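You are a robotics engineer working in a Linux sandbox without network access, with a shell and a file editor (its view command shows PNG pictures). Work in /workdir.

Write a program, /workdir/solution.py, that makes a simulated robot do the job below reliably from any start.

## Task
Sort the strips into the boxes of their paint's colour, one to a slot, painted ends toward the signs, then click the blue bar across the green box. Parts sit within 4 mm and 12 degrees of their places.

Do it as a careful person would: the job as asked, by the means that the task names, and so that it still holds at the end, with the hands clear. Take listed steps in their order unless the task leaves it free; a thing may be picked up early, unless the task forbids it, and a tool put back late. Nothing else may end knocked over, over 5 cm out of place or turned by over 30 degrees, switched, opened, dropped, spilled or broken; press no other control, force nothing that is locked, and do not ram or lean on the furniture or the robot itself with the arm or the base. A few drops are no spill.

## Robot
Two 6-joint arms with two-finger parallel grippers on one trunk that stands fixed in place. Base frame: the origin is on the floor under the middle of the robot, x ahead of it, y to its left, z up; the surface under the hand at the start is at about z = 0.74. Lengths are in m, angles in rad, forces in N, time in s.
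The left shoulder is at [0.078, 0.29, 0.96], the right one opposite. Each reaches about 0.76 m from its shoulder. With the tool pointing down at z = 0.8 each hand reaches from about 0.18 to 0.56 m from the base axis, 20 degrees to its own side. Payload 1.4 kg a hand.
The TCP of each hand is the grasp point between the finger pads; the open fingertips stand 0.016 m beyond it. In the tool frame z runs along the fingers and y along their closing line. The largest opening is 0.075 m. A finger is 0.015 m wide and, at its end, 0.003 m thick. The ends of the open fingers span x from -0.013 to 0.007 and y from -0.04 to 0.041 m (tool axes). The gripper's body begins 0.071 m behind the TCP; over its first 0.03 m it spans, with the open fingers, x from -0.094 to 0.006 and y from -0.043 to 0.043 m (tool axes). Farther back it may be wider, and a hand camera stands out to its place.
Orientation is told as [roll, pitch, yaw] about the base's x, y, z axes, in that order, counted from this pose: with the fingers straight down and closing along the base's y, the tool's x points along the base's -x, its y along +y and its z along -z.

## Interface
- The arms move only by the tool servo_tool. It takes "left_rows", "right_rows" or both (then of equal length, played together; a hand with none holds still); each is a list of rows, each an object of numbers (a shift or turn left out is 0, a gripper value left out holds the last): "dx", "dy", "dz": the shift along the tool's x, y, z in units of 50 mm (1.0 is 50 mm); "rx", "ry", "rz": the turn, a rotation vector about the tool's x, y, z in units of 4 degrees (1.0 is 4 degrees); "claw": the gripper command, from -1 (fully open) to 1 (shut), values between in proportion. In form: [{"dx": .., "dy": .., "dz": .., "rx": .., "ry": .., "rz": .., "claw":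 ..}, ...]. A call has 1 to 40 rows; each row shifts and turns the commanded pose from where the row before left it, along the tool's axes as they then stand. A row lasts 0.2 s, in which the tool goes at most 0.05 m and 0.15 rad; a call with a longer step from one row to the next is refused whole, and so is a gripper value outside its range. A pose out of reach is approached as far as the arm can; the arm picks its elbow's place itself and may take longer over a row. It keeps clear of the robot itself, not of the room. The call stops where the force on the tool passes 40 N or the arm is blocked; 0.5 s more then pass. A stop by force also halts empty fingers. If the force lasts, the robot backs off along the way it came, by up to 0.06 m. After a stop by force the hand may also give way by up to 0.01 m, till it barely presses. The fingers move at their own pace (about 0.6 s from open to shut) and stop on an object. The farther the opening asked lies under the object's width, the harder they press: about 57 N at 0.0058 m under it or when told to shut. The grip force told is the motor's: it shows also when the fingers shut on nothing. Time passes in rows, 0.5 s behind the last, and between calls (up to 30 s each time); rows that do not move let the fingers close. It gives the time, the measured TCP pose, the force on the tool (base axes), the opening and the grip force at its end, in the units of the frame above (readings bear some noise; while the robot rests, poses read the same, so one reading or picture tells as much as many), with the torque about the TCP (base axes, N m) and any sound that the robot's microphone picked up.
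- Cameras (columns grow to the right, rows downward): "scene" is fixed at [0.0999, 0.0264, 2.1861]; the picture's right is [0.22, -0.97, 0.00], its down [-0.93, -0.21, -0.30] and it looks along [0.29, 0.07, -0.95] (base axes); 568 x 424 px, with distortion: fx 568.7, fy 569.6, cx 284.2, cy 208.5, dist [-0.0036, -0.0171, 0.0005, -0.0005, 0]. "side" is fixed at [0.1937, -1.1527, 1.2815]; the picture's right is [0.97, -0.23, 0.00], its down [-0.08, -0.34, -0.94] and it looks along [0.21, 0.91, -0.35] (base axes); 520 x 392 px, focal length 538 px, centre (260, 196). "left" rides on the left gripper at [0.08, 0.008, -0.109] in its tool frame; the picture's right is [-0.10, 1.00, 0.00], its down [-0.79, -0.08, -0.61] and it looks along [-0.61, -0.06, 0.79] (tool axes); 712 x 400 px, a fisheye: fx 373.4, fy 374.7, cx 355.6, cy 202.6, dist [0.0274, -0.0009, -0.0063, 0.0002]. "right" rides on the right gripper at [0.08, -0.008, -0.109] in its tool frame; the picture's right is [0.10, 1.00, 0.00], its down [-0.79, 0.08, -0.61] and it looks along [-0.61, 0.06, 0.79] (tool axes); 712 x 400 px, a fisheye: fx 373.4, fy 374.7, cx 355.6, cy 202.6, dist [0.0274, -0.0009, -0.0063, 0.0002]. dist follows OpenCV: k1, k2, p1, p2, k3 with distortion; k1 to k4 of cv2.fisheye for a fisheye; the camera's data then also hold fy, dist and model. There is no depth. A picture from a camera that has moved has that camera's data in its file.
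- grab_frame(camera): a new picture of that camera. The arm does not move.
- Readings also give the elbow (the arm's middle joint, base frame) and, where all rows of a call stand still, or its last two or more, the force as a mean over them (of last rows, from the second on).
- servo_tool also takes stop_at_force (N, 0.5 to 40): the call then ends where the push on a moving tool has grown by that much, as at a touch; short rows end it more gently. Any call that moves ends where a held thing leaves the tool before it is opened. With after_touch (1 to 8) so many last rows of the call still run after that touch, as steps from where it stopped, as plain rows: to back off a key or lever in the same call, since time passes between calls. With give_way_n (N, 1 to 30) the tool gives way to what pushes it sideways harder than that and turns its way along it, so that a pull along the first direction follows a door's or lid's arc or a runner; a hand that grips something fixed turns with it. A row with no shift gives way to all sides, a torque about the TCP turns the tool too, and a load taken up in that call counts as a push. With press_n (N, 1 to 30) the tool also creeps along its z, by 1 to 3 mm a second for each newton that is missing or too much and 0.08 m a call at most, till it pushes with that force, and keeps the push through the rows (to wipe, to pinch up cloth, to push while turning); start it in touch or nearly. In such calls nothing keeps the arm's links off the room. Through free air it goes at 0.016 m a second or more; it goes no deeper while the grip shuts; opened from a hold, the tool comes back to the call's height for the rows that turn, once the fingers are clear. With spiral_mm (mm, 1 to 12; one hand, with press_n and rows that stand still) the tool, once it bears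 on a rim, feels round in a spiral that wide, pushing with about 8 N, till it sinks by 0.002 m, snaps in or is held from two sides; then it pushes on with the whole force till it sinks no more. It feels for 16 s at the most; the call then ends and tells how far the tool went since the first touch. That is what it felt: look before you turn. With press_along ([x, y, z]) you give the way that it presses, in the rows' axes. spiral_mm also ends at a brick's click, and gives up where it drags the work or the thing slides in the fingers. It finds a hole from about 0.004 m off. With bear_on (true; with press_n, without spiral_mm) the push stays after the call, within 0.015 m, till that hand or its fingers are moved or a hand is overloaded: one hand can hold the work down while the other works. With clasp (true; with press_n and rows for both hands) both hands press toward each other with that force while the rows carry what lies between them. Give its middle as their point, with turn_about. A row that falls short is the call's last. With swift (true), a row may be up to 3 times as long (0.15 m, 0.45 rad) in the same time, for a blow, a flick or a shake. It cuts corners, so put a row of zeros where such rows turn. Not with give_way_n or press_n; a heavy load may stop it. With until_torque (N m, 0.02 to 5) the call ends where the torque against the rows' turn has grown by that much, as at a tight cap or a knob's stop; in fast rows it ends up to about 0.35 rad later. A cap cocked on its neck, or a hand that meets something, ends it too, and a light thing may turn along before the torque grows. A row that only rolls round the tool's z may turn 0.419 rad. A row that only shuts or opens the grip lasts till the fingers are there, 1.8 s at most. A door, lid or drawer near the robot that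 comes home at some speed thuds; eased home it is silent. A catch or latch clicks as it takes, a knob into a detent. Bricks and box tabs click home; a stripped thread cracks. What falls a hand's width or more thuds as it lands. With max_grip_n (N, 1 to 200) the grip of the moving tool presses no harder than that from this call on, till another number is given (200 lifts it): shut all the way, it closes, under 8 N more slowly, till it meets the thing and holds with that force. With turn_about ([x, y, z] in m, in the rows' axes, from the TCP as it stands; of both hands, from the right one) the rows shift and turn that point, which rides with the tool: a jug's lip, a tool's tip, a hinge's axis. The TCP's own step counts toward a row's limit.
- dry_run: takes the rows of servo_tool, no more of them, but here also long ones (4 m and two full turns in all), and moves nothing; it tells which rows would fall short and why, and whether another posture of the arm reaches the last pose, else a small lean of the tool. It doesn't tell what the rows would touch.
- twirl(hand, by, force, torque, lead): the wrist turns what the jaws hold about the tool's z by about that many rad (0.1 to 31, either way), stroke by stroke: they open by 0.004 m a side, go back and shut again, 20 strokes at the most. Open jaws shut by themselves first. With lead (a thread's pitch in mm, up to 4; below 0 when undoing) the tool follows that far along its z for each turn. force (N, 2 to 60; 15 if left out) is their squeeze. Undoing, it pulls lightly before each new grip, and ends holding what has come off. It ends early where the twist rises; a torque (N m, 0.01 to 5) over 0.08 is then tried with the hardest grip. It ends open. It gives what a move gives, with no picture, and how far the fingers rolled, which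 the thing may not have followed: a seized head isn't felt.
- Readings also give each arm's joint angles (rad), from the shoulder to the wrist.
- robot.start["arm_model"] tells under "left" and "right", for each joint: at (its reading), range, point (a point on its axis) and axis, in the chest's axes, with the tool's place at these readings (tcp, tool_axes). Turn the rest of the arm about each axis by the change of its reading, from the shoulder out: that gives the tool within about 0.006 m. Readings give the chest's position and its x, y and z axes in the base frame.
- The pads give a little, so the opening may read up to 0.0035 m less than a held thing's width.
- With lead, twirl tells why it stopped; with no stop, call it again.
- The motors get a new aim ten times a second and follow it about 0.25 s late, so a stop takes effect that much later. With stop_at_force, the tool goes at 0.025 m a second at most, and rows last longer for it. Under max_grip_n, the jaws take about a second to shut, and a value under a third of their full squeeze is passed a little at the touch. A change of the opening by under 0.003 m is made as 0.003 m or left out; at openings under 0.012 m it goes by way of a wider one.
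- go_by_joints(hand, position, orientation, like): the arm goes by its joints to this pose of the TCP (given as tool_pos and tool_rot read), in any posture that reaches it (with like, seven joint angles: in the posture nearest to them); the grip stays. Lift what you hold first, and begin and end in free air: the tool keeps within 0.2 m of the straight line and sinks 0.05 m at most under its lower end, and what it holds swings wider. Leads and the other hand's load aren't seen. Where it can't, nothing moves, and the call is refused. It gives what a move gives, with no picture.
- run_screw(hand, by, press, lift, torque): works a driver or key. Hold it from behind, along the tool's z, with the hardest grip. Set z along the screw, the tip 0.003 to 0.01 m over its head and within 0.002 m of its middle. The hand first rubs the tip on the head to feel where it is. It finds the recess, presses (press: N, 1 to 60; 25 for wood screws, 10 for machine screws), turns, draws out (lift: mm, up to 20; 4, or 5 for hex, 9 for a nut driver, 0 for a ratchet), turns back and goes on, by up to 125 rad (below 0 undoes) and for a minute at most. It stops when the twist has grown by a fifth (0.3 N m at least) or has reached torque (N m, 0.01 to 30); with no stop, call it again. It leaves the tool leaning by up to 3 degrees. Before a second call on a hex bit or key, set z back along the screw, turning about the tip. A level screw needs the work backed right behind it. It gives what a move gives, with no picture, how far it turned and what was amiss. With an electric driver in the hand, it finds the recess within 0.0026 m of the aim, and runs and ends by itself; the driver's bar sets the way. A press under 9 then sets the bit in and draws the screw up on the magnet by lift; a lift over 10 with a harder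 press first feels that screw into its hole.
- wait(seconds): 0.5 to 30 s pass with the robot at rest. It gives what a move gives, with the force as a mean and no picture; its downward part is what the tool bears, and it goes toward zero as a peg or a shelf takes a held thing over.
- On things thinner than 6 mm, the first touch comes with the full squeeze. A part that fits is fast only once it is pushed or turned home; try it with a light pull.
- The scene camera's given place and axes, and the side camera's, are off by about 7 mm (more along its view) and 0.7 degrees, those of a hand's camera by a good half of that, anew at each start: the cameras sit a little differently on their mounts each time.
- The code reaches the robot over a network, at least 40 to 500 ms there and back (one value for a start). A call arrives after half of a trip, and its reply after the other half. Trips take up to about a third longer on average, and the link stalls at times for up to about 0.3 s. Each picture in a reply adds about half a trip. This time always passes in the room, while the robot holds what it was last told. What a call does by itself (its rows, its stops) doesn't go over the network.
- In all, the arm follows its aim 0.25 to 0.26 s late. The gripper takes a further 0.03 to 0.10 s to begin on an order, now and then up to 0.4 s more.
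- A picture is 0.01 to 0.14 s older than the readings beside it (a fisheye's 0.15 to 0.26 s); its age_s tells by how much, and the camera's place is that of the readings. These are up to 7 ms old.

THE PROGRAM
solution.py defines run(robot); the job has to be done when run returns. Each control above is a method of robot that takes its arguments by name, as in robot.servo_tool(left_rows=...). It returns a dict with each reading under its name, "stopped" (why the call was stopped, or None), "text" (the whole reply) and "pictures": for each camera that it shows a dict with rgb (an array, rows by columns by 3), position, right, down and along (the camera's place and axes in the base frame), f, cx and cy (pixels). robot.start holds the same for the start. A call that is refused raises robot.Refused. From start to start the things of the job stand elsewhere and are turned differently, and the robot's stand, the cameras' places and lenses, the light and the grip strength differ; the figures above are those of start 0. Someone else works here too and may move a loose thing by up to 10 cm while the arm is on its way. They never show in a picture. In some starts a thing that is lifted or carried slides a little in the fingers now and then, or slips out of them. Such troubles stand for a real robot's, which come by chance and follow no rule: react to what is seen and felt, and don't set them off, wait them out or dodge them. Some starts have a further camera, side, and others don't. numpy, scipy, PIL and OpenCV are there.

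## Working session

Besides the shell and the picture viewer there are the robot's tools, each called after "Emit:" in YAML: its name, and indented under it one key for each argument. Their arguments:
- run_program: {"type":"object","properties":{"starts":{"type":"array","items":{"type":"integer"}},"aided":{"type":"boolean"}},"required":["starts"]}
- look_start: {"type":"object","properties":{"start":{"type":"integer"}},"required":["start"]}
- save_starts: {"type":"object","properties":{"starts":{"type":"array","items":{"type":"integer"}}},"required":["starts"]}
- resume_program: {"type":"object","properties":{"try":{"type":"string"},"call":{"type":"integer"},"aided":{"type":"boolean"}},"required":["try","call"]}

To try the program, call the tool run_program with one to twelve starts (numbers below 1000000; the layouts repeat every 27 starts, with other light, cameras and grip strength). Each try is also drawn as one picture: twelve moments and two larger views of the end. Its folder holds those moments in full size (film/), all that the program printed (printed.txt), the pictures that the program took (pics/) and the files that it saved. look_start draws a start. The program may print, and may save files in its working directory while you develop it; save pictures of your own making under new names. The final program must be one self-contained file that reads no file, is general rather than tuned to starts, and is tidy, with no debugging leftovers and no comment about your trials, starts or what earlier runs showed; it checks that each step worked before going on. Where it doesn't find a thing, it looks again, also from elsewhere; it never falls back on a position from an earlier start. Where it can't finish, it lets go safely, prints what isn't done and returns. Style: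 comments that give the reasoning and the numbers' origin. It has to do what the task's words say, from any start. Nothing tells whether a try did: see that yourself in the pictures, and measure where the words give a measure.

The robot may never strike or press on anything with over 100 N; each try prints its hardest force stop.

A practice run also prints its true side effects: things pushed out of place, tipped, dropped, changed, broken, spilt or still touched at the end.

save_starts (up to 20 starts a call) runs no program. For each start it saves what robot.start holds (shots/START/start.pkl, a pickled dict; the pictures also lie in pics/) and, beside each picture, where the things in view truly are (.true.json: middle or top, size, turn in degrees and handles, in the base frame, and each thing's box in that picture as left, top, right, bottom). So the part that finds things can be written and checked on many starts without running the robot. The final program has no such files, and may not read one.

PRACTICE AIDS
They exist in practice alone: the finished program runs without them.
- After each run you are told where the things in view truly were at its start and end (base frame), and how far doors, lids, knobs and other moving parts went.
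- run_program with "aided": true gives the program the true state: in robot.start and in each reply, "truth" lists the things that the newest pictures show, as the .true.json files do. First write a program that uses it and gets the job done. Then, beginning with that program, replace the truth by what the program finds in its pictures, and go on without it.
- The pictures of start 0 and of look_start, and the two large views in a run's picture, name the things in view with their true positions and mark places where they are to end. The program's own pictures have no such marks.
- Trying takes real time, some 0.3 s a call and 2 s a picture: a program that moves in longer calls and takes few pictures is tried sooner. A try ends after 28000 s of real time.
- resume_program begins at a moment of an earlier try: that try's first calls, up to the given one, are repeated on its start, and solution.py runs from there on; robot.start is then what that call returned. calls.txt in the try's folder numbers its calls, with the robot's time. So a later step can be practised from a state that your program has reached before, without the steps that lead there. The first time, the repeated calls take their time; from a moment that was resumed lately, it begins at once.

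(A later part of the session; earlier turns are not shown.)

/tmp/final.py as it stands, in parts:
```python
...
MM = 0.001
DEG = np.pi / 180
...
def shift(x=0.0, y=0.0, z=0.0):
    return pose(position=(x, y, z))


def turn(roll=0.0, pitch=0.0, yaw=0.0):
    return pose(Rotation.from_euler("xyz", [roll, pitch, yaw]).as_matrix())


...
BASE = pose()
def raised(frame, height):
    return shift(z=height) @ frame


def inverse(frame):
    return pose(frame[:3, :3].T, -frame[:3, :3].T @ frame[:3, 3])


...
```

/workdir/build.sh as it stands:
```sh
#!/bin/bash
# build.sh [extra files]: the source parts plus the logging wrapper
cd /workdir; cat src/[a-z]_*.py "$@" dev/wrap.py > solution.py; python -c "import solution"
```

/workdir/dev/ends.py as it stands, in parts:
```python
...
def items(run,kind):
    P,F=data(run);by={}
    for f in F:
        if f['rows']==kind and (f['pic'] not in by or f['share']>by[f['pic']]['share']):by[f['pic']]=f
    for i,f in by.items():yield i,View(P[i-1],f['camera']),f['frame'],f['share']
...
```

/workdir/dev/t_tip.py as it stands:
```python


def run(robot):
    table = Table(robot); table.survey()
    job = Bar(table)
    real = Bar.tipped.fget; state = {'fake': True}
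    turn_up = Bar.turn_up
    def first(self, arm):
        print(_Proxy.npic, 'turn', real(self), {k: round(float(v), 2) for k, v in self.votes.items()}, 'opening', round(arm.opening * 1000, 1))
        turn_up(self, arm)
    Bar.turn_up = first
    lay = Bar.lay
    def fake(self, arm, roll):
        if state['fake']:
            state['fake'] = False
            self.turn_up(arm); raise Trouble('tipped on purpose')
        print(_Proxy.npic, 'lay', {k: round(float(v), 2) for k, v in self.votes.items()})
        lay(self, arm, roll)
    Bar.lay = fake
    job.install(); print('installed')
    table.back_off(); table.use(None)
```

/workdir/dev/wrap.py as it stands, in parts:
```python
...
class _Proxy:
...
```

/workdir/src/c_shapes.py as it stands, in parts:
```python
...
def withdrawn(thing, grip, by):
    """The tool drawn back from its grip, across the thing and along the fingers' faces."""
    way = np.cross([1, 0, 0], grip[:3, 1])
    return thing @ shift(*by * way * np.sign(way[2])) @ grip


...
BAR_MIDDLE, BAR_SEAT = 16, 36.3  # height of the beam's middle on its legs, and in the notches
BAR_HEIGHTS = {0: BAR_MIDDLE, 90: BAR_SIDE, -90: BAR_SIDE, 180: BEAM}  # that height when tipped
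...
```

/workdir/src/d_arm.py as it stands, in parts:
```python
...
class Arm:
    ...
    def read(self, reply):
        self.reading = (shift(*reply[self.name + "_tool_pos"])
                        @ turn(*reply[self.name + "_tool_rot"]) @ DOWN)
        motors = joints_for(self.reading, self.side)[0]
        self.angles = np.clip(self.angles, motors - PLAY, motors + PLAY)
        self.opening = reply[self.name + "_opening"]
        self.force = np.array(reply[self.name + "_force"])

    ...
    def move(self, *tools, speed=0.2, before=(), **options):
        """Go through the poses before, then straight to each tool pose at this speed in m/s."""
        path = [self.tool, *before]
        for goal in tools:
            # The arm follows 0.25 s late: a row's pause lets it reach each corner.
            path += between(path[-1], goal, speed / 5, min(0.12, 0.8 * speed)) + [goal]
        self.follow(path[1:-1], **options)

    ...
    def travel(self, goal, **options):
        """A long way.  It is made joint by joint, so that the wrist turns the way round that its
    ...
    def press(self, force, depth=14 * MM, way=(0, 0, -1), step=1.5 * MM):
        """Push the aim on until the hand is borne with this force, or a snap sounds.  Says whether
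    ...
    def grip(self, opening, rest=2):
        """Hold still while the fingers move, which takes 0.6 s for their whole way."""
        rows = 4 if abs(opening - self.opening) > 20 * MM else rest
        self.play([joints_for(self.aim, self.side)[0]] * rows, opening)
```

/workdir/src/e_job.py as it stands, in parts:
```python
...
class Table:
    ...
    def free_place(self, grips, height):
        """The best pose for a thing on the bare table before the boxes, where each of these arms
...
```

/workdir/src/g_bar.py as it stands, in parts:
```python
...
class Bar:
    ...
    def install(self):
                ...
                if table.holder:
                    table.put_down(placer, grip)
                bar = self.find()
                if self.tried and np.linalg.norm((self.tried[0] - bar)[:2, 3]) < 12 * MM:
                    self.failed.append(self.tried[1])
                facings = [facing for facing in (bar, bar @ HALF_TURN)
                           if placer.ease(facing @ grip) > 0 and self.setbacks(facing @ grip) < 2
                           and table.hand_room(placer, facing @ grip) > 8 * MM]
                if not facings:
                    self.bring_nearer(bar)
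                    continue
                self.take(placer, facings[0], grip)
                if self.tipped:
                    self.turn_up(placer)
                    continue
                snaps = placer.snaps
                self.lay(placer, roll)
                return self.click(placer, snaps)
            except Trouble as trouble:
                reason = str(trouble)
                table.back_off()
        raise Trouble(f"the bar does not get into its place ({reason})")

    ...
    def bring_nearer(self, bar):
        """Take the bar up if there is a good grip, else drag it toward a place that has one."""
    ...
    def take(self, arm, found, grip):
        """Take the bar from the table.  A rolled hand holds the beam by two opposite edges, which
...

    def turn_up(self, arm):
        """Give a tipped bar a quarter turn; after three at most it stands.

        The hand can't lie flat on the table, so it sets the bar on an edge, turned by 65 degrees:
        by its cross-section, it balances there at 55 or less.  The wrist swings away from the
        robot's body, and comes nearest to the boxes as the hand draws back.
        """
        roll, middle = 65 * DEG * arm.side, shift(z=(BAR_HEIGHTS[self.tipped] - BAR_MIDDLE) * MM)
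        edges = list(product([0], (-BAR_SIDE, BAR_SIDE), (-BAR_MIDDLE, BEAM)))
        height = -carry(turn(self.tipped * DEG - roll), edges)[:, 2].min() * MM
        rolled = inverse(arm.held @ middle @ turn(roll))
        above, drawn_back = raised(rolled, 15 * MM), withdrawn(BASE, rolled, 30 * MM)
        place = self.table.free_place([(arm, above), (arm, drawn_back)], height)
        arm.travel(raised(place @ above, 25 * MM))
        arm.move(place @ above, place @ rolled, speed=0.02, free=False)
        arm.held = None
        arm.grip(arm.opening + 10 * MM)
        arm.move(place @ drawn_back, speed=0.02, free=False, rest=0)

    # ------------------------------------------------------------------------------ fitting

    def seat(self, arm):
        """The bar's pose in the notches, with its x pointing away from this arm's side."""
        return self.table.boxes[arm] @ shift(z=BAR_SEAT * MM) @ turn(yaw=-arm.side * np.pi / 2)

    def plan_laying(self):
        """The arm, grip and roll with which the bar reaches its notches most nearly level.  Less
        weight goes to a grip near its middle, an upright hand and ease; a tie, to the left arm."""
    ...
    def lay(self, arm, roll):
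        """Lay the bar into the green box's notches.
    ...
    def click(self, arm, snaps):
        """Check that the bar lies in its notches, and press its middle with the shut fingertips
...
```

Emit:
run_program:
  starts: [297,300,307,312,320]
  aided: true

```text
start 297: the program ran to its end; ended at 281 s after 174 calls; force stops 0; side effects: none; picture: runs/040_start297/film.png
truly, at the start (base frame, m): yellow-tipped strip middle [0.5, 0.486, 0.766], turned -108.0 degrees; green-tipped strip middle [0.493, 0.465, 0.766], turned -108.0 degrees; green-tipped strip middle [0.486, 0.444, 0.766], turned 72.0 degrees; yellow-tipped strip middle [0.48, 0.423, 0.766], turned -108.0 degrees; green-tipped strip middle [0.473, 0.402, 0.766], turned -108.0 degrees; yellow-tipped strip middle [0.466, 0.381, 0.766], turned 72.0 degrees; yellow-tipped strip middle [0.459, 0.36, 0.766], turned -108.0 degrees; green-tipped strip middle [0.453, 0.339, 0.766], turned -108.0 degrees; green-tipped strip middle [0.389, -0.206, 0.766], turned -96.0 degrees; red-tipped strip middle [0.386, -0.227, 0.766], turned 84.0 degrees; green-tipped strip middle [0.384, -0.249, 0.766], turned -96.0 degrees; green-tipped strip middle [0.382, -0.271, 0.766], turned -96.0 degrees; red-tipped strip middle [0.38, -0.293, 0.766], turned -96.0 degrees; red-tipped strip middle [0.378, -0.315, 0.766], turned -96.0 degrees; green-tipped strip middle [0.376, -0.337, 0.766], turned 84.0 degrees; red-tipped strip middle [0.374, -0.359, 0.766], turned -96.0 degrees
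truly, at the end (base frame, m): yellow-tipped strip middle [0.5, 0.486, 0.766], turned -108.0 degrees; green-tipped strip middle [0.493, 0.465, 0.766], turned -108.0 degrees; green-tipped strip middle [0.486, 0.444, 0.766], turned 72.0 degrees; yellow-tipped strip middle [0.48, 0.423, 0.766], turned -108.0 degrees; green-tipped strip middle [0.473, 0.402, 0.766], turned -108.0 degrees; yellow-tipped strip middle [0.466, 0.381, 0.766], turned 72.0 degrees; yellow-tipped strip middle [0.459, 0.36, 0.766], turned -108.0 degrees; green-tipped strip middle [0.453, 0.339, 0.766], turned -108.0 degrees; green-tipped strip middle [0.389, -0.206, 0.766], turned -96.0 degrees; red-tipped strip middle [0.386, -0.227, 0.766], turned 84.0 degrees; green-tipped strip middle [0.384, -0.249, 0.766], turned -96.0 degrees; green-tipped strip middle [0.382, -0.271, 0.766], turned -96.0 degrees; red-tipped strip middle [0.38, -0.293, 0.766], turned -96.0 degrees; red-tipped strip middle [0.378, -0.315, 0.766], turned -96.0 degrees; green-tipped strip middle [0.376, -0.337, 0.766], turned 84.0 degrees; red-tipped strip middle [0.374, -0.359, 0.766], turned -96.0 degrees
29 turn 0 {0: 1.56, 90: 1.19, -90: 1.32, 180: 1.14} opening 21.1
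36 lay {0: 1.68, 90: 1.26, -90: 1.33, 180: 1.19}
installed

start 300: the program ran to its end; ended at 1605 s after 719 calls; force stops 0; side effects: keeper bar is still touched; picture: runs/040_start300/film.png
truly, at the start (base frame, m): yellow-tipped strip middle [0.533, 0.373, 0.766], turned -103.0 degrees; green-tipped strip middle [0.528, 0.351, 0.766], turned -103.0 degrees; green-tipped strip middle [0.523, 0.33, 0.766], turned 77.0 degrees; yellow-tipped strip middle [0.518, 0.308, 0.766], turned -103.0 degrees; green-tipped strip middle [0.513, 0.287, 0.766], turned -103.0 degrees; yellow-tipped strip middle [0.508, 0.265, 0.766], turned 77.0 degrees; yellow-tipped strip middle [0.503, 0.244, 0.766], turned -103.0 degrees; green-tipped strip middle [0.498, 0.223, 0.766], turned -103.0 degrees; green-tipped strip middle [0.491, -0.346, 0.766], turned -101.0 degrees; red-tipped strip middle [0.487, -0.368, 0.766], turned 79.0 degrees; green-tipped strip middle [0.483, -0.389, 0.766], turned -101.0 degrees; green-tipped strip middle [0.479, -0.411, 0.766], turned -101.0 degrees; red-tipped strip middle [0.474, -0.432, 0.766], turned -101.0 degrees; red-tipped strip middle [0.47, -0.454, 0.766], turned -101.0 degrees; green-tipped strip middle [0.466, -0.476, 0.766], turned 79.0 degrees; red-tipped strip middle [0.462, -0.497, 0.766], turned -101.0 degrees
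truly, at the end (base frame, m): yellow-tipped strip middle [0.533, 0.373, 0.766], turned -103.0 degrees; green-tipped strip middle [0.528, 0.351, 0.766], turned -103.0 degrees; green-tipped strip middle [0.523, 0.33, 0.766], turned 77.0 degrees; yellow-tipped strip middle [0.518, 0.308, 0.766], turned -103.0 degrees; green-tipped strip middle [0.513, 0.287, 0.766], turned -103.0 degrees; yellow-tipped strip middle [0.508, 0.265, 0.766], turned 77.0 degrees; yellow-tipped strip middle [0.503, 0.244, 0.766], turned -103.0 degrees; green-tipped strip middle [0.498, 0.223, 0.766], turned -103.0 degrees; green-tipped strip middle [0.491, -0.346, 0.766], turned -101.0 degrees; red-tipped strip middle [0.487, -0.368, 0.766], turned 79.0 degrees; green-tipped strip middle [0.483, -0.389, 0.766], turned -101.0 degrees; green-tipped strip middle [0.479, -0.411, 0.766], turned -101.0 degrees; red-tipped strip middle [0.474, -0.432, 0.766], turned -101.0 degrees; red-tipped strip middle [0.47, -0.454, 0.766], turned -101.0 degrees; green-tipped strip middle [0.466, -0.476, 0.766], turned 79.0 degrees; red-tipped strip middle [0.462, -0.497, 0.766], turned -101.0 degrees
28 turn 0 {0: 1.42, 90: 1.25, -90: 1.27, 180: 1.22} opening 21.2
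38 turn 180 {0: 3.64, 90: 2.83, -90: 3.37, 180: 4.05} opening 20.8
51 turn -90 {0: 3.51, 90: 2.92, -90: 4.67, 180: 3.78} opening 15.8
62 turn 180 {0: 2.09, 90: 1.62, -90: 2.02, 180: 2.48} opening 20.8
73 turn -90 {0: 2.87, 90: 2.57, -90: 3.81, 180: 3.18} opening 16.0
82 turn 180 {0: 2.84, 90: 2.3, -90: 2.65, 180: 3.32} opening 20.8
97 turn 180 {0: 2.24, 90: 1.7, -90: 2.09, 180: 2.54} opening 20.8
106 turn -90 {0: 1.76, 90: 1.42, -90: 2.34, 180: 1.87} opening 16.0
117 turn 180 {0: 2.13, 90: 1.53, -90: 1.84, 180: 2.45} opening 20.8
126 turn -90 {0: 1.75, 90: 1.6, -90: 2.38, 180: 1.85} opening 16.0
138 turn 180 {0: 2.81, 90: 2.32, -90: 2.87, 180: 3.38} opening 20.8
148 turn -90 {0: 2.25, 90: 2.0, -90: 3.19, 180: 2.49} opening 16.0
157 turn 180 {0: 2.14, 90: 1.61, -90: 2.01, 180: 2.48} opening 20.8
Traceback (most recent call last):
  File "solution.py", line 1972, in run
    p = _Proxy(robot); _run(p); p.grab_frame(camera='scene')
                       ~~~~^^^
  File "solution.py", line 1891, in run
    job.install(); print('installed')
    ~~~~~~~~~~~^^
  File "solution.py", line 1558, in install
    raise Trouble(f"the bar does not get into its place ({reason})")
<run_path>.Trouble: the bar does not get into its place (the right hand has lost what it held)

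start 307: the program ran to its end; ended at 481 s after 285 calls; force stops 0; side effects: none; picture: runs/040_start307/film.png
truly, at the start (base frame, m): yellow-tipped strip middle [0.528, 0.414, 0.766], turned -79.0 degrees; green-tipped strip middle [0.532, 0.392, 0.766], turned -79.0 degrees; green-tipped strip middle [0.537, 0.371, 0.766], turned 101.0 degrees; yellow-tipped strip middle [0.541, 0.349, 0.766], turned -79.0 degrees; green-tipped strip middle [0.545, 0.327, 0.766], turned -79.0 degrees; yellow-tipped strip middle [0.549, 0.306, 0.766], turned 101.0 degrees; yellow-tipped strip middle [0.553, 0.284, 0.766], turned -79.0 degrees; green-tipped strip middle [0.557, 0.263, 0.766], turned -79.0 degrees; green-tipped strip middle [0.45, -0.247, 0.766], turned -104.0 degrees; red-tipped strip middle [0.445, -0.269, 0.766], turned 76.0 degrees; green-tipped strip middle [0.439, -0.29, 0.766], turned -104.0 degrees; green-tipped strip middle [0.434, -0.311, 0.766], turned -104.0 degrees; red-tipped strip middle [0.429, -0.333, 0.766], turned -104.0 degrees; red-tipped strip middle [0.424, -0.354, 0.766], turned -104.0 degrees; green-tipped strip middle [0.419, -0.375, 0.766], turned 76.0 degrees; red-tipped strip middle [0.414, -0.397, 0.766], turned -104.0 degrees
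truly, at the end (base frame, m): yellow-tipped strip middle [0.528, 0.414, 0.766], turned -79.0 degrees; green-tipped strip middle [0.532, 0.392, 0.766], turned -79.0 degrees; green-tipped strip middle [0.537, 0.371, 0.766], turned 101.0 degrees; yellow-tipped strip middle [0.541, 0.349, 0.766], turned -79.0 degrees; green-tipped strip middle [0.545, 0.327, 0.766], turned -79.0 degrees; yellow-tipped strip middle [0.549, 0.306, 0.766], turned 101.0 degrees; yellow-tipped strip middle [0.553, 0.284, 0.766], turned -79.0 degrees; green-tipped strip middle [0.557, 0.263, 0.766], turned -79.0 degrees; green-tipped strip middle [0.45, -0.247, 0.766], turned -104.0 degrees; red-tipped strip middle [0.445, -0.269, 0.766], turned 76.0 degrees; green-tipped strip middle [0.439, -0.29, 0.766], turned -104.0 degrees; green-tipped strip middle [0.434, -0.311, 0.766], turned -104.0 degrees; red-tipped strip middle [0.429, -0.333, 0.766], turned -104.0 degrees; red-tipped strip middle [0.424, -0.354, 0.766], turned -104.0 degrees; green-tipped strip middle [0.419, -0.375, 0.766], turned 76.0 degrees; red-tipped strip middle [0.414, -0.397, 0.766], turned -104.0 degrees
29 turn 0 {0: 1.61, 90: 1.22, -90: 1.25, 180: 1.26} opening 21.1
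39 turn 90 {0: 1.8, 90: 2.21, -90: 1.57, 180: 1.79} opening 16.0
50 turn 180 {0: 3.97, 90: 3.34, -90: 3.22, 180: 4.9} opening 20.8
55 turn -90 {0: 2.57, 90: 2.58, -90: 3.17, 180: 2.42} opening 16.0
58 lay {0: 1.6, 90: 1.25, -90: 1.22, 180: 1.2}
installed

start 312: the program ran to its end; ended at 1654 s after 870 calls; force stops 0; side effects: none; picture: runs/040_start312/film.png
truly, at the start (base frame, m): yellow-tipped strip middle [0.458, 0.401, 0.766], turned -73.0 degrees; green-tipped strip middle [0.464, 0.38, 0.766], turned -73.0 degrees; green-tipped strip middle [0.471, 0.359, 0.766], turned 107.0 degrees; yellow-tipped strip middle [0.477, 0.338, 0.766], turned -73.0 degrees; green-tipped strip middle [0.484, 0.317, 0.766], turned -73.0 degrees; yellow-tipped strip middle [0.491, 0.296, 0.766], turned 107.0 degrees; yellow-tipped strip middle [0.497, 0.275, 0.766], turned -73.0 degrees; green-tipped strip middle [0.504, 0.254, 0.766], turned -73.0 degrees; green-tipped strip middle [0.596, -0.348, 0.766], turned -113.0 degrees; red-tipped strip middle [0.588, -0.369, 0.766], turned 67.0 degrees; green-tipped strip middle [0.579, -0.389, 0.766], turned -113.0 degrees; green-tipped strip middle [0.571, -0.409, 0.766], turned -113.0 degrees; red-tipped strip middle [0.562, -0.43, 0.766], turned -113.0 degrees; red-tipped strip middle [0.554, -0.45, 0.766], turned -113.0 degrees; green-tipped strip middle [0.545, -0.47, 0.766], turned 67.0 degrees; red-tipped strip middle [0.537, -0.49, 0.766], turned -113.0 degrees
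truly, at the end (base frame, m): yellow-tipped strip middle [0.458, 0.401, 0.766], turned -73.0 degrees; green-tipped strip middle [0.464, 0.38, 0.766], turned -73.0 degrees; green-tipped strip middle [0.471, 0.359, 0.766], turned 107.0 degrees; yellow-tipped strip middle [0.477, 0.338, 0.766], turned -73.0 degrees; green-tipped strip middle [0.484, 0.317, 0.766], turned -73.0 degrees; yellow-tipped strip middle [0.491, 0.296, 0.766], turned 107.0 degrees; yellow-tipped strip middle [0.497, 0.275, 0.766], turned -73.0 degrees; green-tipped strip middle [0.504, 0.254, 0.766], turned -73.0 degrees; green-tipped strip middle [0.596, -0.348, 0.766], turned -113.0 degrees; red-tipped strip middle [0.588, -0.369, 0.766], turned 67.0 degrees; green-tipped strip middle [0.579, -0.389, 0.766], turned -113.0 degrees; green-tipped strip middle [0.571, -0.409, 0.766], turned -113.0 degrees; red-tipped strip middle [0.562, -0.43, 0.766], turned -113.0 degrees; red-tipped strip middle [0.554, -0.45, 0.766], turned -113.0 degrees; green-tipped strip middle [0.545, -0.47, 0.766], turned 67.0 degrees; red-tipped strip middle [0.537, -0.49, 0.766], turned -113.0 degrees
31 turn 0 {0: 3.04, 90: 1.91, -90: 1.78, 180: 2.1} opening 21.1
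36 turn 90 {0: 2.12, 90: 2.87, -90: 2.09, 180: 2.12} opening 15.7
42 turn 90 {0: 2.92, 90: 3.58, -90: 2.65, 180: 2.7} opening 16.0
50 turn 90 {0: 2.49, 90: 3.78, -90: 2.65, 180: 2.4} opening 16.0
54 turn 90 {0: 1.53, 90: 2.36, -90: 1.72, 180: 1.44} opening 16.0
58 turn 90 {0: 1.62, 90: 2.27, -90: 1.71, 180: 1.5} opening 16.0
65 turn 90 {0: 2.92, 90: 4.56, -90: 3.19, 180: 2.83} opening 16.0
71 turn 90 {0: 2.88, 90: 3.54, -90: 2.74, 180: 2.76} opening 16.0
75 turn 90 {0: 1.62, 90: 2.39, -90: 1.59, 180: 1.49} opening 16.0
81 turn 90 {0: 2.46, 90: 3.78, -90: 2.72, 180: 2.4} opening 16.0
86 turn 90 {0: 1.43, 90: 3.05, -90: 2.21, 180: 1.84} opening 16.0
93 turn 90 {0: 3.26, 90: 4.26, -90: 3.31, 180: 3.16} opening 16.0
98 turn 90 {0: 1.82, 90: 3.08, -90: 2.23, 180: 1.95} opening 16.0
101 turn 90 {0: 0.98, 90: 1.48, -90: 1.11, 180: 1.14} opening 16.0
106 turn 90 {0: 2.04, 90: 2.99, -90: 2.23, 180: 1.84} opening 16.0
110 turn 90 {0: 1.41, 90: 2.44, -90: 1.71, 180: 1.48} opening 16.0
123 turn 180 {0: 3.0, 90: 2.61, -90: 2.01, 180: 3.31} opening 20.8
129 turn 180 {0: 3.61, 90: 3.22, -90: 2.6, 180: 4.22} opening 20.8
133 turn 180 {0: 2.28, 90: 2.0, -90: 1.47, 180: 2.55} opening 20.8
143 turn 90 {0: 1.62, 90: 2.31, -90: 1.49, 180: 1.39} opening 16.0
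146 turn 90 {0: 1.03, 90: 1.42, -90: 0.84, 180: 1.04} opening 16.0
151 turn 90 {0: 1.81, 90: 3.24, -90: 2.18, 180: 1.79} opening 16.0
158 turn 90 {0: 3.04, 90: 4.5, -90: 3.35, 180: 2.88} opening 16.0
163 turn 180 {0: 2.77, 90: 2.46, -90: 2.35, 180: 3.48} opening 20.8
166 turn 180 {0: 1.58, 90: 1.33, -90: 0.92, 180: 1.81} opening 20.8
Traceback (most recent call last):
  File "solution.py", line 1972, in run
    p = _Proxy(robot); _run(p); p.grab_frame(camera='scene')
                       ~~~~^^^
  File "solution.py", line 1891, in run
    job.install(); print('installed')
    ~~~~~~~~~~~^^
  File "solution.py", line 1558, in install
    raise Trouble(f"the bar does not get into its place ({reason})")
<run_path>.Trouble: the bar does not get into its place (the right arm was stopped)

start 320: the program ran to its end; ended at 407 s after 213 calls; force stops 0; side effects: none; picture: runs/040_start320/film.png
truly, at the start (base frame, m): yellow-tipped strip middle [0.545, 0.395, 0.766], turned -70.0 degrees; green-tipped strip middle [0.552, 0.374, 0.766], turned -70.0 degrees; green-tipped strip middle [0.56, 0.353, 0.766], turned 110.0 degrees; yellow-tipped strip middle [0.567, 0.333, 0.766], turned -70.0 degrees; green-tipped strip middle [0.575, 0.312, 0.766], turned -70.0 degrees; yellow-tipped strip middle [0.582, 0.291, 0.766], turned 110.0 degrees; yellow-tipped strip middle [0.59, 0.271, 0.766], turned -70.0 degrees; green-tipped strip middle [0.597, 0.25, 0.766], turned -70.0 degrees; green-tipped strip middle [0.595, -0.341, 0.766], turned -113.0 degrees; red-tipped strip middle [0.586, -0.361, 0.766], turned 67.0 degrees; green-tipped strip middle [0.577, -0.382, 0.766], turned -113.0 degrees; green-tipped strip middle [0.569, -0.402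, 0.766], turned -113.0 degrees; red-tipped strip middle [0.56, -0.422, 0.766], turned -113.0 degrees; red-tipped strip middle [0.551, -0.442, 0.766], turned -113.0 degrees; green-tipped strip middle [0.542, -0.462, 0.766], turned 67.0 degrees; red-tipped strip middle [0.534, -0.483, 0.766], turned -113.0 degrees
truly, at the end (base frame, m): yellow-tipped strip middle [0.545, 0.395, 0.766], turned -70.0 degrees; green-tipped strip middle [0.552, 0.374, 0.766], turned -70.0 degrees; green-tipped strip middle [0.56, 0.353, 0.766], turned 110.0 degrees; yellow-tipped strip middle [0.567, 0.333, 0.766], turned -70.0 degrees; green-tipped strip middle [0.575, 0.312, 0.766], turned -70.0 degrees; yellow-tipped strip middle [0.582, 0.291, 0.766], turned 110.0 degrees; yellow-tipped strip middle [0.59, 0.271, 0.766], turned -70.0 degrees; green-tipped strip middle [0.597, 0.25, 0.766], turned -70.0 degrees; green-tipped strip middle [0.595, -0.341, 0.766], turned -113.0 degrees; red-tipped strip middle [0.586, -0.361, 0.766], turned 67.0 degrees; green-tipped strip middle [0.577, -0.382, 0.766], turned -113.0 degrees; green-tipped strip middle [0.569, -0.402, 0.766], turned -113.0 degrees; red-tipped strip middle [0.56, -0.422, 0.766], turned -113.0 degrees; red-tipped strip middle [0.551, -0.442, 0.766], turned -113.0 degrees; green-tipped strip middle [0.542, -0.462, 0.766], turned 67.0 degrees; red-tipped strip middle [0.534, -0.483, 0.766], turned -113.0 degrees
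26 turn 0 {0: 2.31, 90: 1.73, -90: 1.63, 180: 1.76} opening 21.0
31 turn 90 {0: 2.55, 90: 3.27, -90: 2.27, 180: 2.62} opening 16.0
39 turn 180 {0: 4.99, 90: 4.36, -90: 3.82, 180: 5.96} opening 20.9
43 turn -90 {0: 1.93, 90: 1.71, -90: 2.14, 180: 1.86} opening 16.0
48 lay {0: 3.16, 90: 2.51, -90: 2.38, 180: 2.53}
installed
```

```bash
cd /workdir; python - <<'E'
p='src/g_bar.py'; s=open(p).read()
def rep(a,b):
    global s
    assert a in s, a
    s=s.replace(a,b)
a=s.index("    def turn_up(self, arm):"); b=s.index("    # ------------------------------------------------------------------------------ fitting")
new='''    def turn_up(self, arm):
        """Give a tipped bar a quarter turn; after three at most it stands.

        The hand can't lie flat on the table, so it sets the bar on an edge, turned by 65 degrees:
        by its cross-section, it balances there at 55 or less, with its middle 12 to 19 mm high.
        The wrist swings away from the robot's body, and nears the boxes as the hand draws back.
        """
        middle = shift(z=(BAR_HEIGHTS[self.tipped] - BAR_MIDDLE) * MM)
        rolled = inverse(arm.held @ middle @ turn(65 * DEG * arm.side))
        above, drawn_back = raised(rolled, 15 * MM), withdrawn(BASE, rolled, 25 * MM)
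        place = self.table.free_place([(arm, above), (arm, drawn_back)], 12 * MM)
        arm.travel(raised(place @ above, 25 * MM))
        arm.move(place @ above, speed=0.02)
        arm.press(8, 28 * MM)
        arm.held = None
        arm.grip(arm.opening + 10 * MM)
        arm.move(place @ drawn_back, speed=0.02, free=False, rest=0)

'''
s=s[:a]+new+s[b:]
rep('''                if not facings:
                    self.bring_nearer(bar)
                    continue
                self.take(placer, facings[0], grip)
                if self.tipped:
                    self.turn_up(placer)
                    continue
                snaps = placer.snaps
                self.lay(placer, roll)
                return self.click(placer, snaps)
''','''                if facings:
                    self.take(placer, facings[0], grip)
                else:
                    self.bring_nearer(bar)
                if self.tipped and table.holder:
                    self.turn_up(table.holder)
                elif facings:
                    snaps = placer.snaps
                    self.lay(placer, roll)
                    return self.click(placer, snaps)
''')
open(p,'w').write(s)
p='dev/t_tip.py'; s=open(p).read()
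rep("        turn_up(self, arm)\n","        if real(self): state['fake'] = False\n        state['n'] = state.get('n', 0) + 1\n        if state['n'] > 9: raise SystemExit\n        turn_up(self, arm)\n")
rep("            state['fake'] = False\n            self.turn_up","            self.turn_up")
rep("print(_Proxy.npic, 'turn', real(self), {k: round(float(v), 2) for k, v in self.votes.items()}, 'opening', round(arm.opening * 1000, 1))","print(_Proxy.npic, arm.name, real(self), round(arm.opening * 1000), end='; ')")
open(p,'w').write(s)
E
./build.sh dev/t_tip.py
```

```text
(no output)
```

Emit:
run_program:
  starts: [297,300,312,302]
  aided: true

```text
start 297: the program ran to its end; ended at 730 s after 482 calls; force stops 0; side effects: keeper bar is still touched; picture: runs/041_start297/film.png
truly, at the start (base frame, m): yellow-tipped strip middle [0.5, 0.486, 0.766], turned -108.0 degrees; green-tipped strip middle [0.493, 0.465, 0.766], turned -108.0 degrees; green-tipped strip middle [0.486, 0.444, 0.766], turned 72.0 degrees; yellow-tipped strip middle [0.48, 0.423, 0.766], turned -108.0 degrees; green-tipped strip middle [0.473, 0.402, 0.766], turned -108.0 degrees; yellow-tipped strip middle [0.466, 0.381, 0.766], turned 72.0 degrees; yellow-tipped strip middle [0.459, 0.36, 0.766], turned -108.0 degrees; green-tipped strip middle [0.453, 0.339, 0.766], turned -108.0 degrees; green-tipped strip middle [0.389, -0.206, 0.766], turned -96.0 degrees; red-tipped strip middle [0.386, -0.227, 0.766], turned 84.0 degrees; green-tipped strip middle [0.384, -0.249, 0.766], turned -96.0 degrees; green-tipped strip middle [0.382, -0.271, 0.766], turned -96.0 degrees; red-tipped strip middle [0.38, -0.293, 0.766], turned -96.0 degrees; red-tipped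 strip middle [0.378, -0.315, 0.766], turned -96.0 degrees; green-tipped strip middle [0.376, -0.337, 0.766], turned 84.0 degrees; red-tipped strip middle [0.374, -0.359, 0.766], turned -96.0 degrees
truly, at the end (base frame, m): yellow-tipped strip middle [0.5, 0.486, 0.766], turned -108.0 degrees; green-tipped strip middle [0.493, 0.465, 0.766], turned -108.0 degrees; green-tipped strip middle [0.486, 0.444, 0.766], turned 72.0 degrees; yellow-tipped strip middle [0.48, 0.423, 0.766], turned -108.0 degrees; green-tipped strip middle [0.473, 0.402, 0.766], turned -108.0 degrees; yellow-tipped strip middle [0.466, 0.381, 0.766], turned 72.0 degrees; yellow-tipped strip middle [0.459, 0.36, 0.766], turned -108.0 degrees; green-tipped strip middle [0.453, 0.339, 0.766], turned -108.0 degrees; green-tipped strip middle [0.389, -0.206, 0.766], turned -96.0 degrees; red-tipped strip middle [0.386, -0.227, 0.766], turned 84.0 degrees; green-tipped strip middle [0.384, -0.249, 0.766], turned -96.0 degrees; green-tipped strip middle [0.382, -0.271, 0.766], turned -96.0 degrees; red-tipped strip middle [0.38, -0.293, 0.766], turned -96.0 degrees; red-tipped strip middle [0.378, -0.315, 0.766], turned -96.0 degrees; green-tipped strip middle [0.376, -0.337, 0.766], turned 84.0 degrees; red-tipped strip middle [0.374, -0.359, 0.766], turned -96.0 degrees
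27 left 0 21; 39 left 0 21; 48 left 0 21; 53 right 90 16; 61 left 180 21; 67 right 180 21; 71 left 90 16; 76 right -90 16; 82 left -90 16; 86 left 180 21; Traceback (most recent call last):
  File "solution.py", line 1973, in run
    p = _Proxy(robot); _run(p); p.grab_frame(camera='scene')
                       ~~~~^^^
  File "solution.py", line 1892, in run
    job.install(); print('installed')
    ~~~~~~~~~~~^^
  File "solution.py", line 1550, in install
    self.turn_up(table.holder)
    ~~~~~~~~~~~~^^^^^^^^^^^^^^
  File "solution.py", line 1882, in first
    if state['n'] > 9: raise SystemExit
                       ^^^^^^^^^^^^^^^^
SystemExit

start 300: the program ran to its end; ended at 703 s after 330 calls; force stops 0; side effects: none; picture: runs/041_start300/film.png
truly, at the start (base frame, m): yellow-tipped strip middle [0.533, 0.373, 0.766], turned -103.0 degrees; green-tipped strip middle [0.528, 0.351, 0.766], turned -103.0 degrees; green-tipped strip middle [0.523, 0.33, 0.766], turned 77.0 degrees; yellow-tipped strip middle [0.518, 0.308, 0.766], turned -103.0 degrees; green-tipped strip middle [0.513, 0.287, 0.766], turned -103.0 degrees; yellow-tipped strip middle [0.508, 0.265, 0.766], turned 77.0 degrees; yellow-tipped strip middle [0.503, 0.244, 0.766], turned -103.0 degrees; green-tipped strip middle [0.498, 0.223, 0.766], turned -103.0 degrees; green-tipped strip middle [0.491, -0.346, 0.766], turned -101.0 degrees; red-tipped strip middle [0.487, -0.368, 0.766], turned 79.0 degrees; green-tipped strip middle [0.483, -0.389, 0.766], turned -101.0 degrees; green-tipped strip middle [0.479, -0.411, 0.766], turned -101.0 degrees; red-tipped strip middle [0.474, -0.432, 0.766], turned -101.0 degrees; red-tipped strip middle [0.47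, -0.454, 0.766], turned -101.0 degrees; green-tipped strip middle [0.466, -0.476, 0.766], turned 79.0 degrees; red-tipped strip middle [0.462, -0.497, 0.766], turned -101.0 degrees
truly, at the end (base frame, m): yellow-tipped strip middle [0.546, 0.382, 0.766], turned -106.0 degrees; green-tipped strip middle [0.54, 0.361, 0.766], turned -106.0 degrees; green-tipped strip middle [0.534, 0.34, 0.766], turned 74.0 degrees; yellow-tipped strip middle [0.528, 0.318, 0.766], turned -106.0 degrees; green-tipped strip middle [0.522, 0.297, 0.766], turned -106.0 degrees; yellow-tipped strip middle [0.519, 0.275, 0.766], turned 74.0 degrees; yellow-tipped strip middle [0.512, 0.254, 0.766], turned -106.0 degrees; green-tipped strip middle [0.504, 0.234, 0.766], turned -106.0 degrees; green-tipped strip middle [0.491, -0.346, 0.766], turned -101.0 degrees; red-tipped strip middle [0.487, -0.368, 0.766], turned 79.0 degrees; green-tipped strip middle [0.483, -0.389, 0.766], turned -101.0 degrees; green-tipped strip middle [0.479, -0.411, 0.766], turned -101.0 degrees; red-tipped strip middle [0.474, -0.432, 0.766], turned -101.0 degrees; red-tipped strip middle [0.47, -0.454, 0.766], turned -101.0 degrees; green-tipped strip middle [0.466, -0.476, 0.766], turned 79.0 degrees; red-tipped strip middle [0.462, -0.497, 0.766], turned -101.0 degrees
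28 left 0 21; 36 left -90 16; 41 right 90 16; 46 left 180 21; 49 lay {0: 1.49, 90: 1.16, -90: 1.31, 180: 1.31}
61 lay {0: 2.3, 90: 1.77, -90: 1.85, 180: 1.85}
installed

start 312: the program ran to its end; ended at 540 s after 309 calls; force stops 0; side effects: none; picture: runs/041_start312/film.png
truly, at the start (base frame, m): yellow-tipped strip middle [0.458, 0.401, 0.766], turned -73.0 degrees; green-tipped strip middle [0.464, 0.38, 0.766], turned -73.0 degrees; green-tipped strip middle [0.471, 0.359, 0.766], turned 107.0 degrees; yellow-tipped strip middle [0.477, 0.338, 0.766], turned -73.0 degrees; green-tipped strip middle [0.484, 0.317, 0.766], turned -73.0 degrees; yellow-tipped strip middle [0.491, 0.296, 0.766], turned 107.0 degrees; yellow-tipped strip middle [0.497, 0.275, 0.766], turned -73.0 degrees; green-tipped strip middle [0.504, 0.254, 0.766], turned -73.0 degrees; green-tipped strip middle [0.596, -0.348, 0.766], turned -113.0 degrees; red-tipped strip middle [0.588, -0.369, 0.766], turned 67.0 degrees; green-tipped strip middle [0.579, -0.389, 0.766], turned -113.0 degrees; green-tipped strip middle [0.571, -0.409, 0.766], turned -113.0 degrees; red-tipped strip middle [0.562, -0.43, 0.766], turned -113.0 degrees; red-tipped strip middle [0.554, -0.45, 0.766], turned -113.0 degrees; green-tipped strip middle [0.545, -0.47, 0.766], turned 67.0 degrees; red-tipped strip middle [0.537, -0.49, 0.766], turned -113.0 degrees
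truly, at the end (base frame, m): yellow-tipped strip middle [0.459, 0.403, 0.766], turned -73.0 degrees; green-tipped strip middle [0.466, 0.382, 0.766], turned -73.0 degrees; green-tipped strip middle [0.472, 0.361, 0.766], turned 107.0 degrees; yellow-tipped strip middle [0.479, 0.34, 0.766], turned -73.0 degrees; green-tipped strip middle [0.486, 0.319, 0.766], turned -73.0 degrees; yellow-tipped strip middle [0.494, 0.298, 0.766], turned 107.0 degrees; yellow-tipped strip middle [0.502, 0.278, 0.766], turned -73.0 degrees; green-tipped strip middle [0.505, 0.256, 0.766], turned -73.0 degrees; green-tipped strip middle [0.596, -0.348, 0.766], turned -113.0 degrees; red-tipped strip middle [0.588, -0.369, 0.766], turned 67.0 degrees; green-tipped strip middle [0.579, -0.389, 0.766], turned -113.0 degrees; green-tipped strip middle [0.571, -0.409, 0.766], turned -113.0 degrees; red-tipped strip middle [0.562, -0.43, 0.766], turned -113.0 degrees; red-tipped strip middle [0.554, -0.45, 0.766], turned -113.0 degrees; green-tipped strip middle [0.545, -0.47, 0.766], turned 67.0 degrees; red-tipped strip middle [0.537, -0.49, 0.766], turned -113.0 degrees
26 right 0 21; 32 right 90 16; 36 left 180 21; 40 right 180 21; 45 right -90 16; 51 lay {0: 3.79, 90: 2.5, -90: 2.55, 180: 2.38}
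installed

start 302: the program ran to its end; ended at 598 s after 337 calls; force stops 0; side effects: none; picture: runs/041_start302/film.png
truly, at the start (base frame, m): yellow-tipped strip middle [0.423, 0.553, 0.766], turned -82.0 degrees; green-tipped strip middle [0.426, 0.531, 0.766], turned -82.0 degrees; green-tipped strip middle [0.429, 0.51, 0.766], turned 98.0 degrees; yellow-tipped strip middle [0.432, 0.488, 0.766], turned -82.0 degrees; green-tipped strip middle [0.435, 0.466, 0.766], turned -82.0 degrees; yellow-tipped strip middle [0.438, 0.444, 0.766], turned 98.0 degrees; yellow-tipped strip middle [0.441, 0.422, 0.766], turned -82.0 degrees; green-tipped strip middle [0.444, 0.401, 0.766], turned -82.0 degrees; green-tipped strip middle [0.479, -0.212, 0.766], turned -72.0 degrees; red-tipped strip middle [0.486, -0.233, 0.766], turned 108.0 degrees; green-tipped strip middle [0.493, -0.254, 0.766], turned -72.0 degrees; green-tipped strip middle [0.5, -0.275, 0.766], turned -72.0 degrees; red-tipped strip middle [0.506, -0.296, 0.766], turned -72.0 degrees; red-tipped strip middle [0.513, -0.317, 0.766], turned -72.0 degrees; green-tipped strip middle [0.52, -0.338, 0.766], turned 108.0 degrees; red-tipped strip middle [0.527, -0.359, 0.766], turned -72.0 degrees
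truly, at the end (base frame, m): yellow-tipped strip middle [0.423, 0.553, 0.766], turned -82.0 degrees; green-tipped strip middle [0.426, 0.531, 0.766], turned -82.0 degrees; green-tipped strip middle [0.429, 0.51, 0.766], turned 98.0 degrees; yellow-tipped strip middle [0.432, 0.488, 0.766], turned -82.0 degrees; green-tipped strip middle [0.435, 0.466, 0.766], turned -82.0 degrees; yellow-tipped strip middle [0.438, 0.444, 0.766], turned 98.0 degrees; yellow-tipped strip middle [0.441, 0.422, 0.766], turned -82.0 degrees; green-tipped strip middle [0.444, 0.401, 0.766], turned -82.0 degrees; green-tipped strip middle [0.479, -0.212, 0.766], turned -72.0 degrees; red-tipped strip middle [0.486, -0.233, 0.766], turned 108.0 degrees; green-tipped strip middle [0.493, -0.254, 0.766], turned -72.0 degrees; green-tipped strip middle [0.5, -0.275, 0.766], turned -72.0 degrees; red-tipped strip middle [0.506, -0.296, 0.766], turned -72.0 degrees; red-tipped strip middle [0.513, -0.317, 0.766], turned -72.0 degrees; green-tipped strip middle [0.52, -0.338, 0.766], turned 108.0 degrees; red-tipped strip middle [0.527, -0.359, 0.766], turned -72.0 degrees
27 left 0 21; 31 left -90 16; 41 left 180 21; 45 left 90 16; 53 lay {0: 2.26, 90: 1.79, -90: 1.83, 180: 1.82}
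installed
```

```bash
cd /workdir && ls && wc -l src/*.py && cat build.sh && cat dev/s.sh && ls runs | tail -20
```

```text
build.sh
dev
old
pics
runs
shots
solution.py
src
start0
tools.py
v
  141 src/a_geo.py
  328 src/b_vision.py
  275 src/c_shapes.py
  226 src/d_arm.py
  283 src/e_job.py
  226 src/f_strips.py
  367 src/g_bar.py
   24 src/h_run.py
 1870 total
#!/bin/bash
# build.sh [extra files]: the source parts plus the logging wrapper
cd /workdir; cat src/[a-z]_*.py "$@" dev/wrap.py > solution.py; python -c "import solution"
#!/bin/bash
# summary of a batch
for d in /workdir/runs/$1_*; do echo "== $(basename $d) seated $(grep -c '] seated' $d/notes.txt) min $(grep '] seated' $d/notes.txt | awk '{print $4}' | sort -n | head -1) ups $(grep -c '> take_up' $d/notes.txt) pics $(tail -1 $d/notes.txt | cut -d']' -f1)] $(grep -c 'heard snap' $d/notes.txt) snap"; grep -E 'TROUBLE|STOP|SOUND|Error' $d/notes.txt | grep -v 'heard snap' | tr -s ' ' | cut -c1-120 | head -${2:-10}; done
036_start311
037_start297
037_start307
037_start311
038_start297
038_start307
038_start311
039_start297
039_start300
039_start307
039_start311
040_start297
040_start300
040_start307
040_start312
040_start320
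041_start297
041_start300
041_start302
041_start312
```

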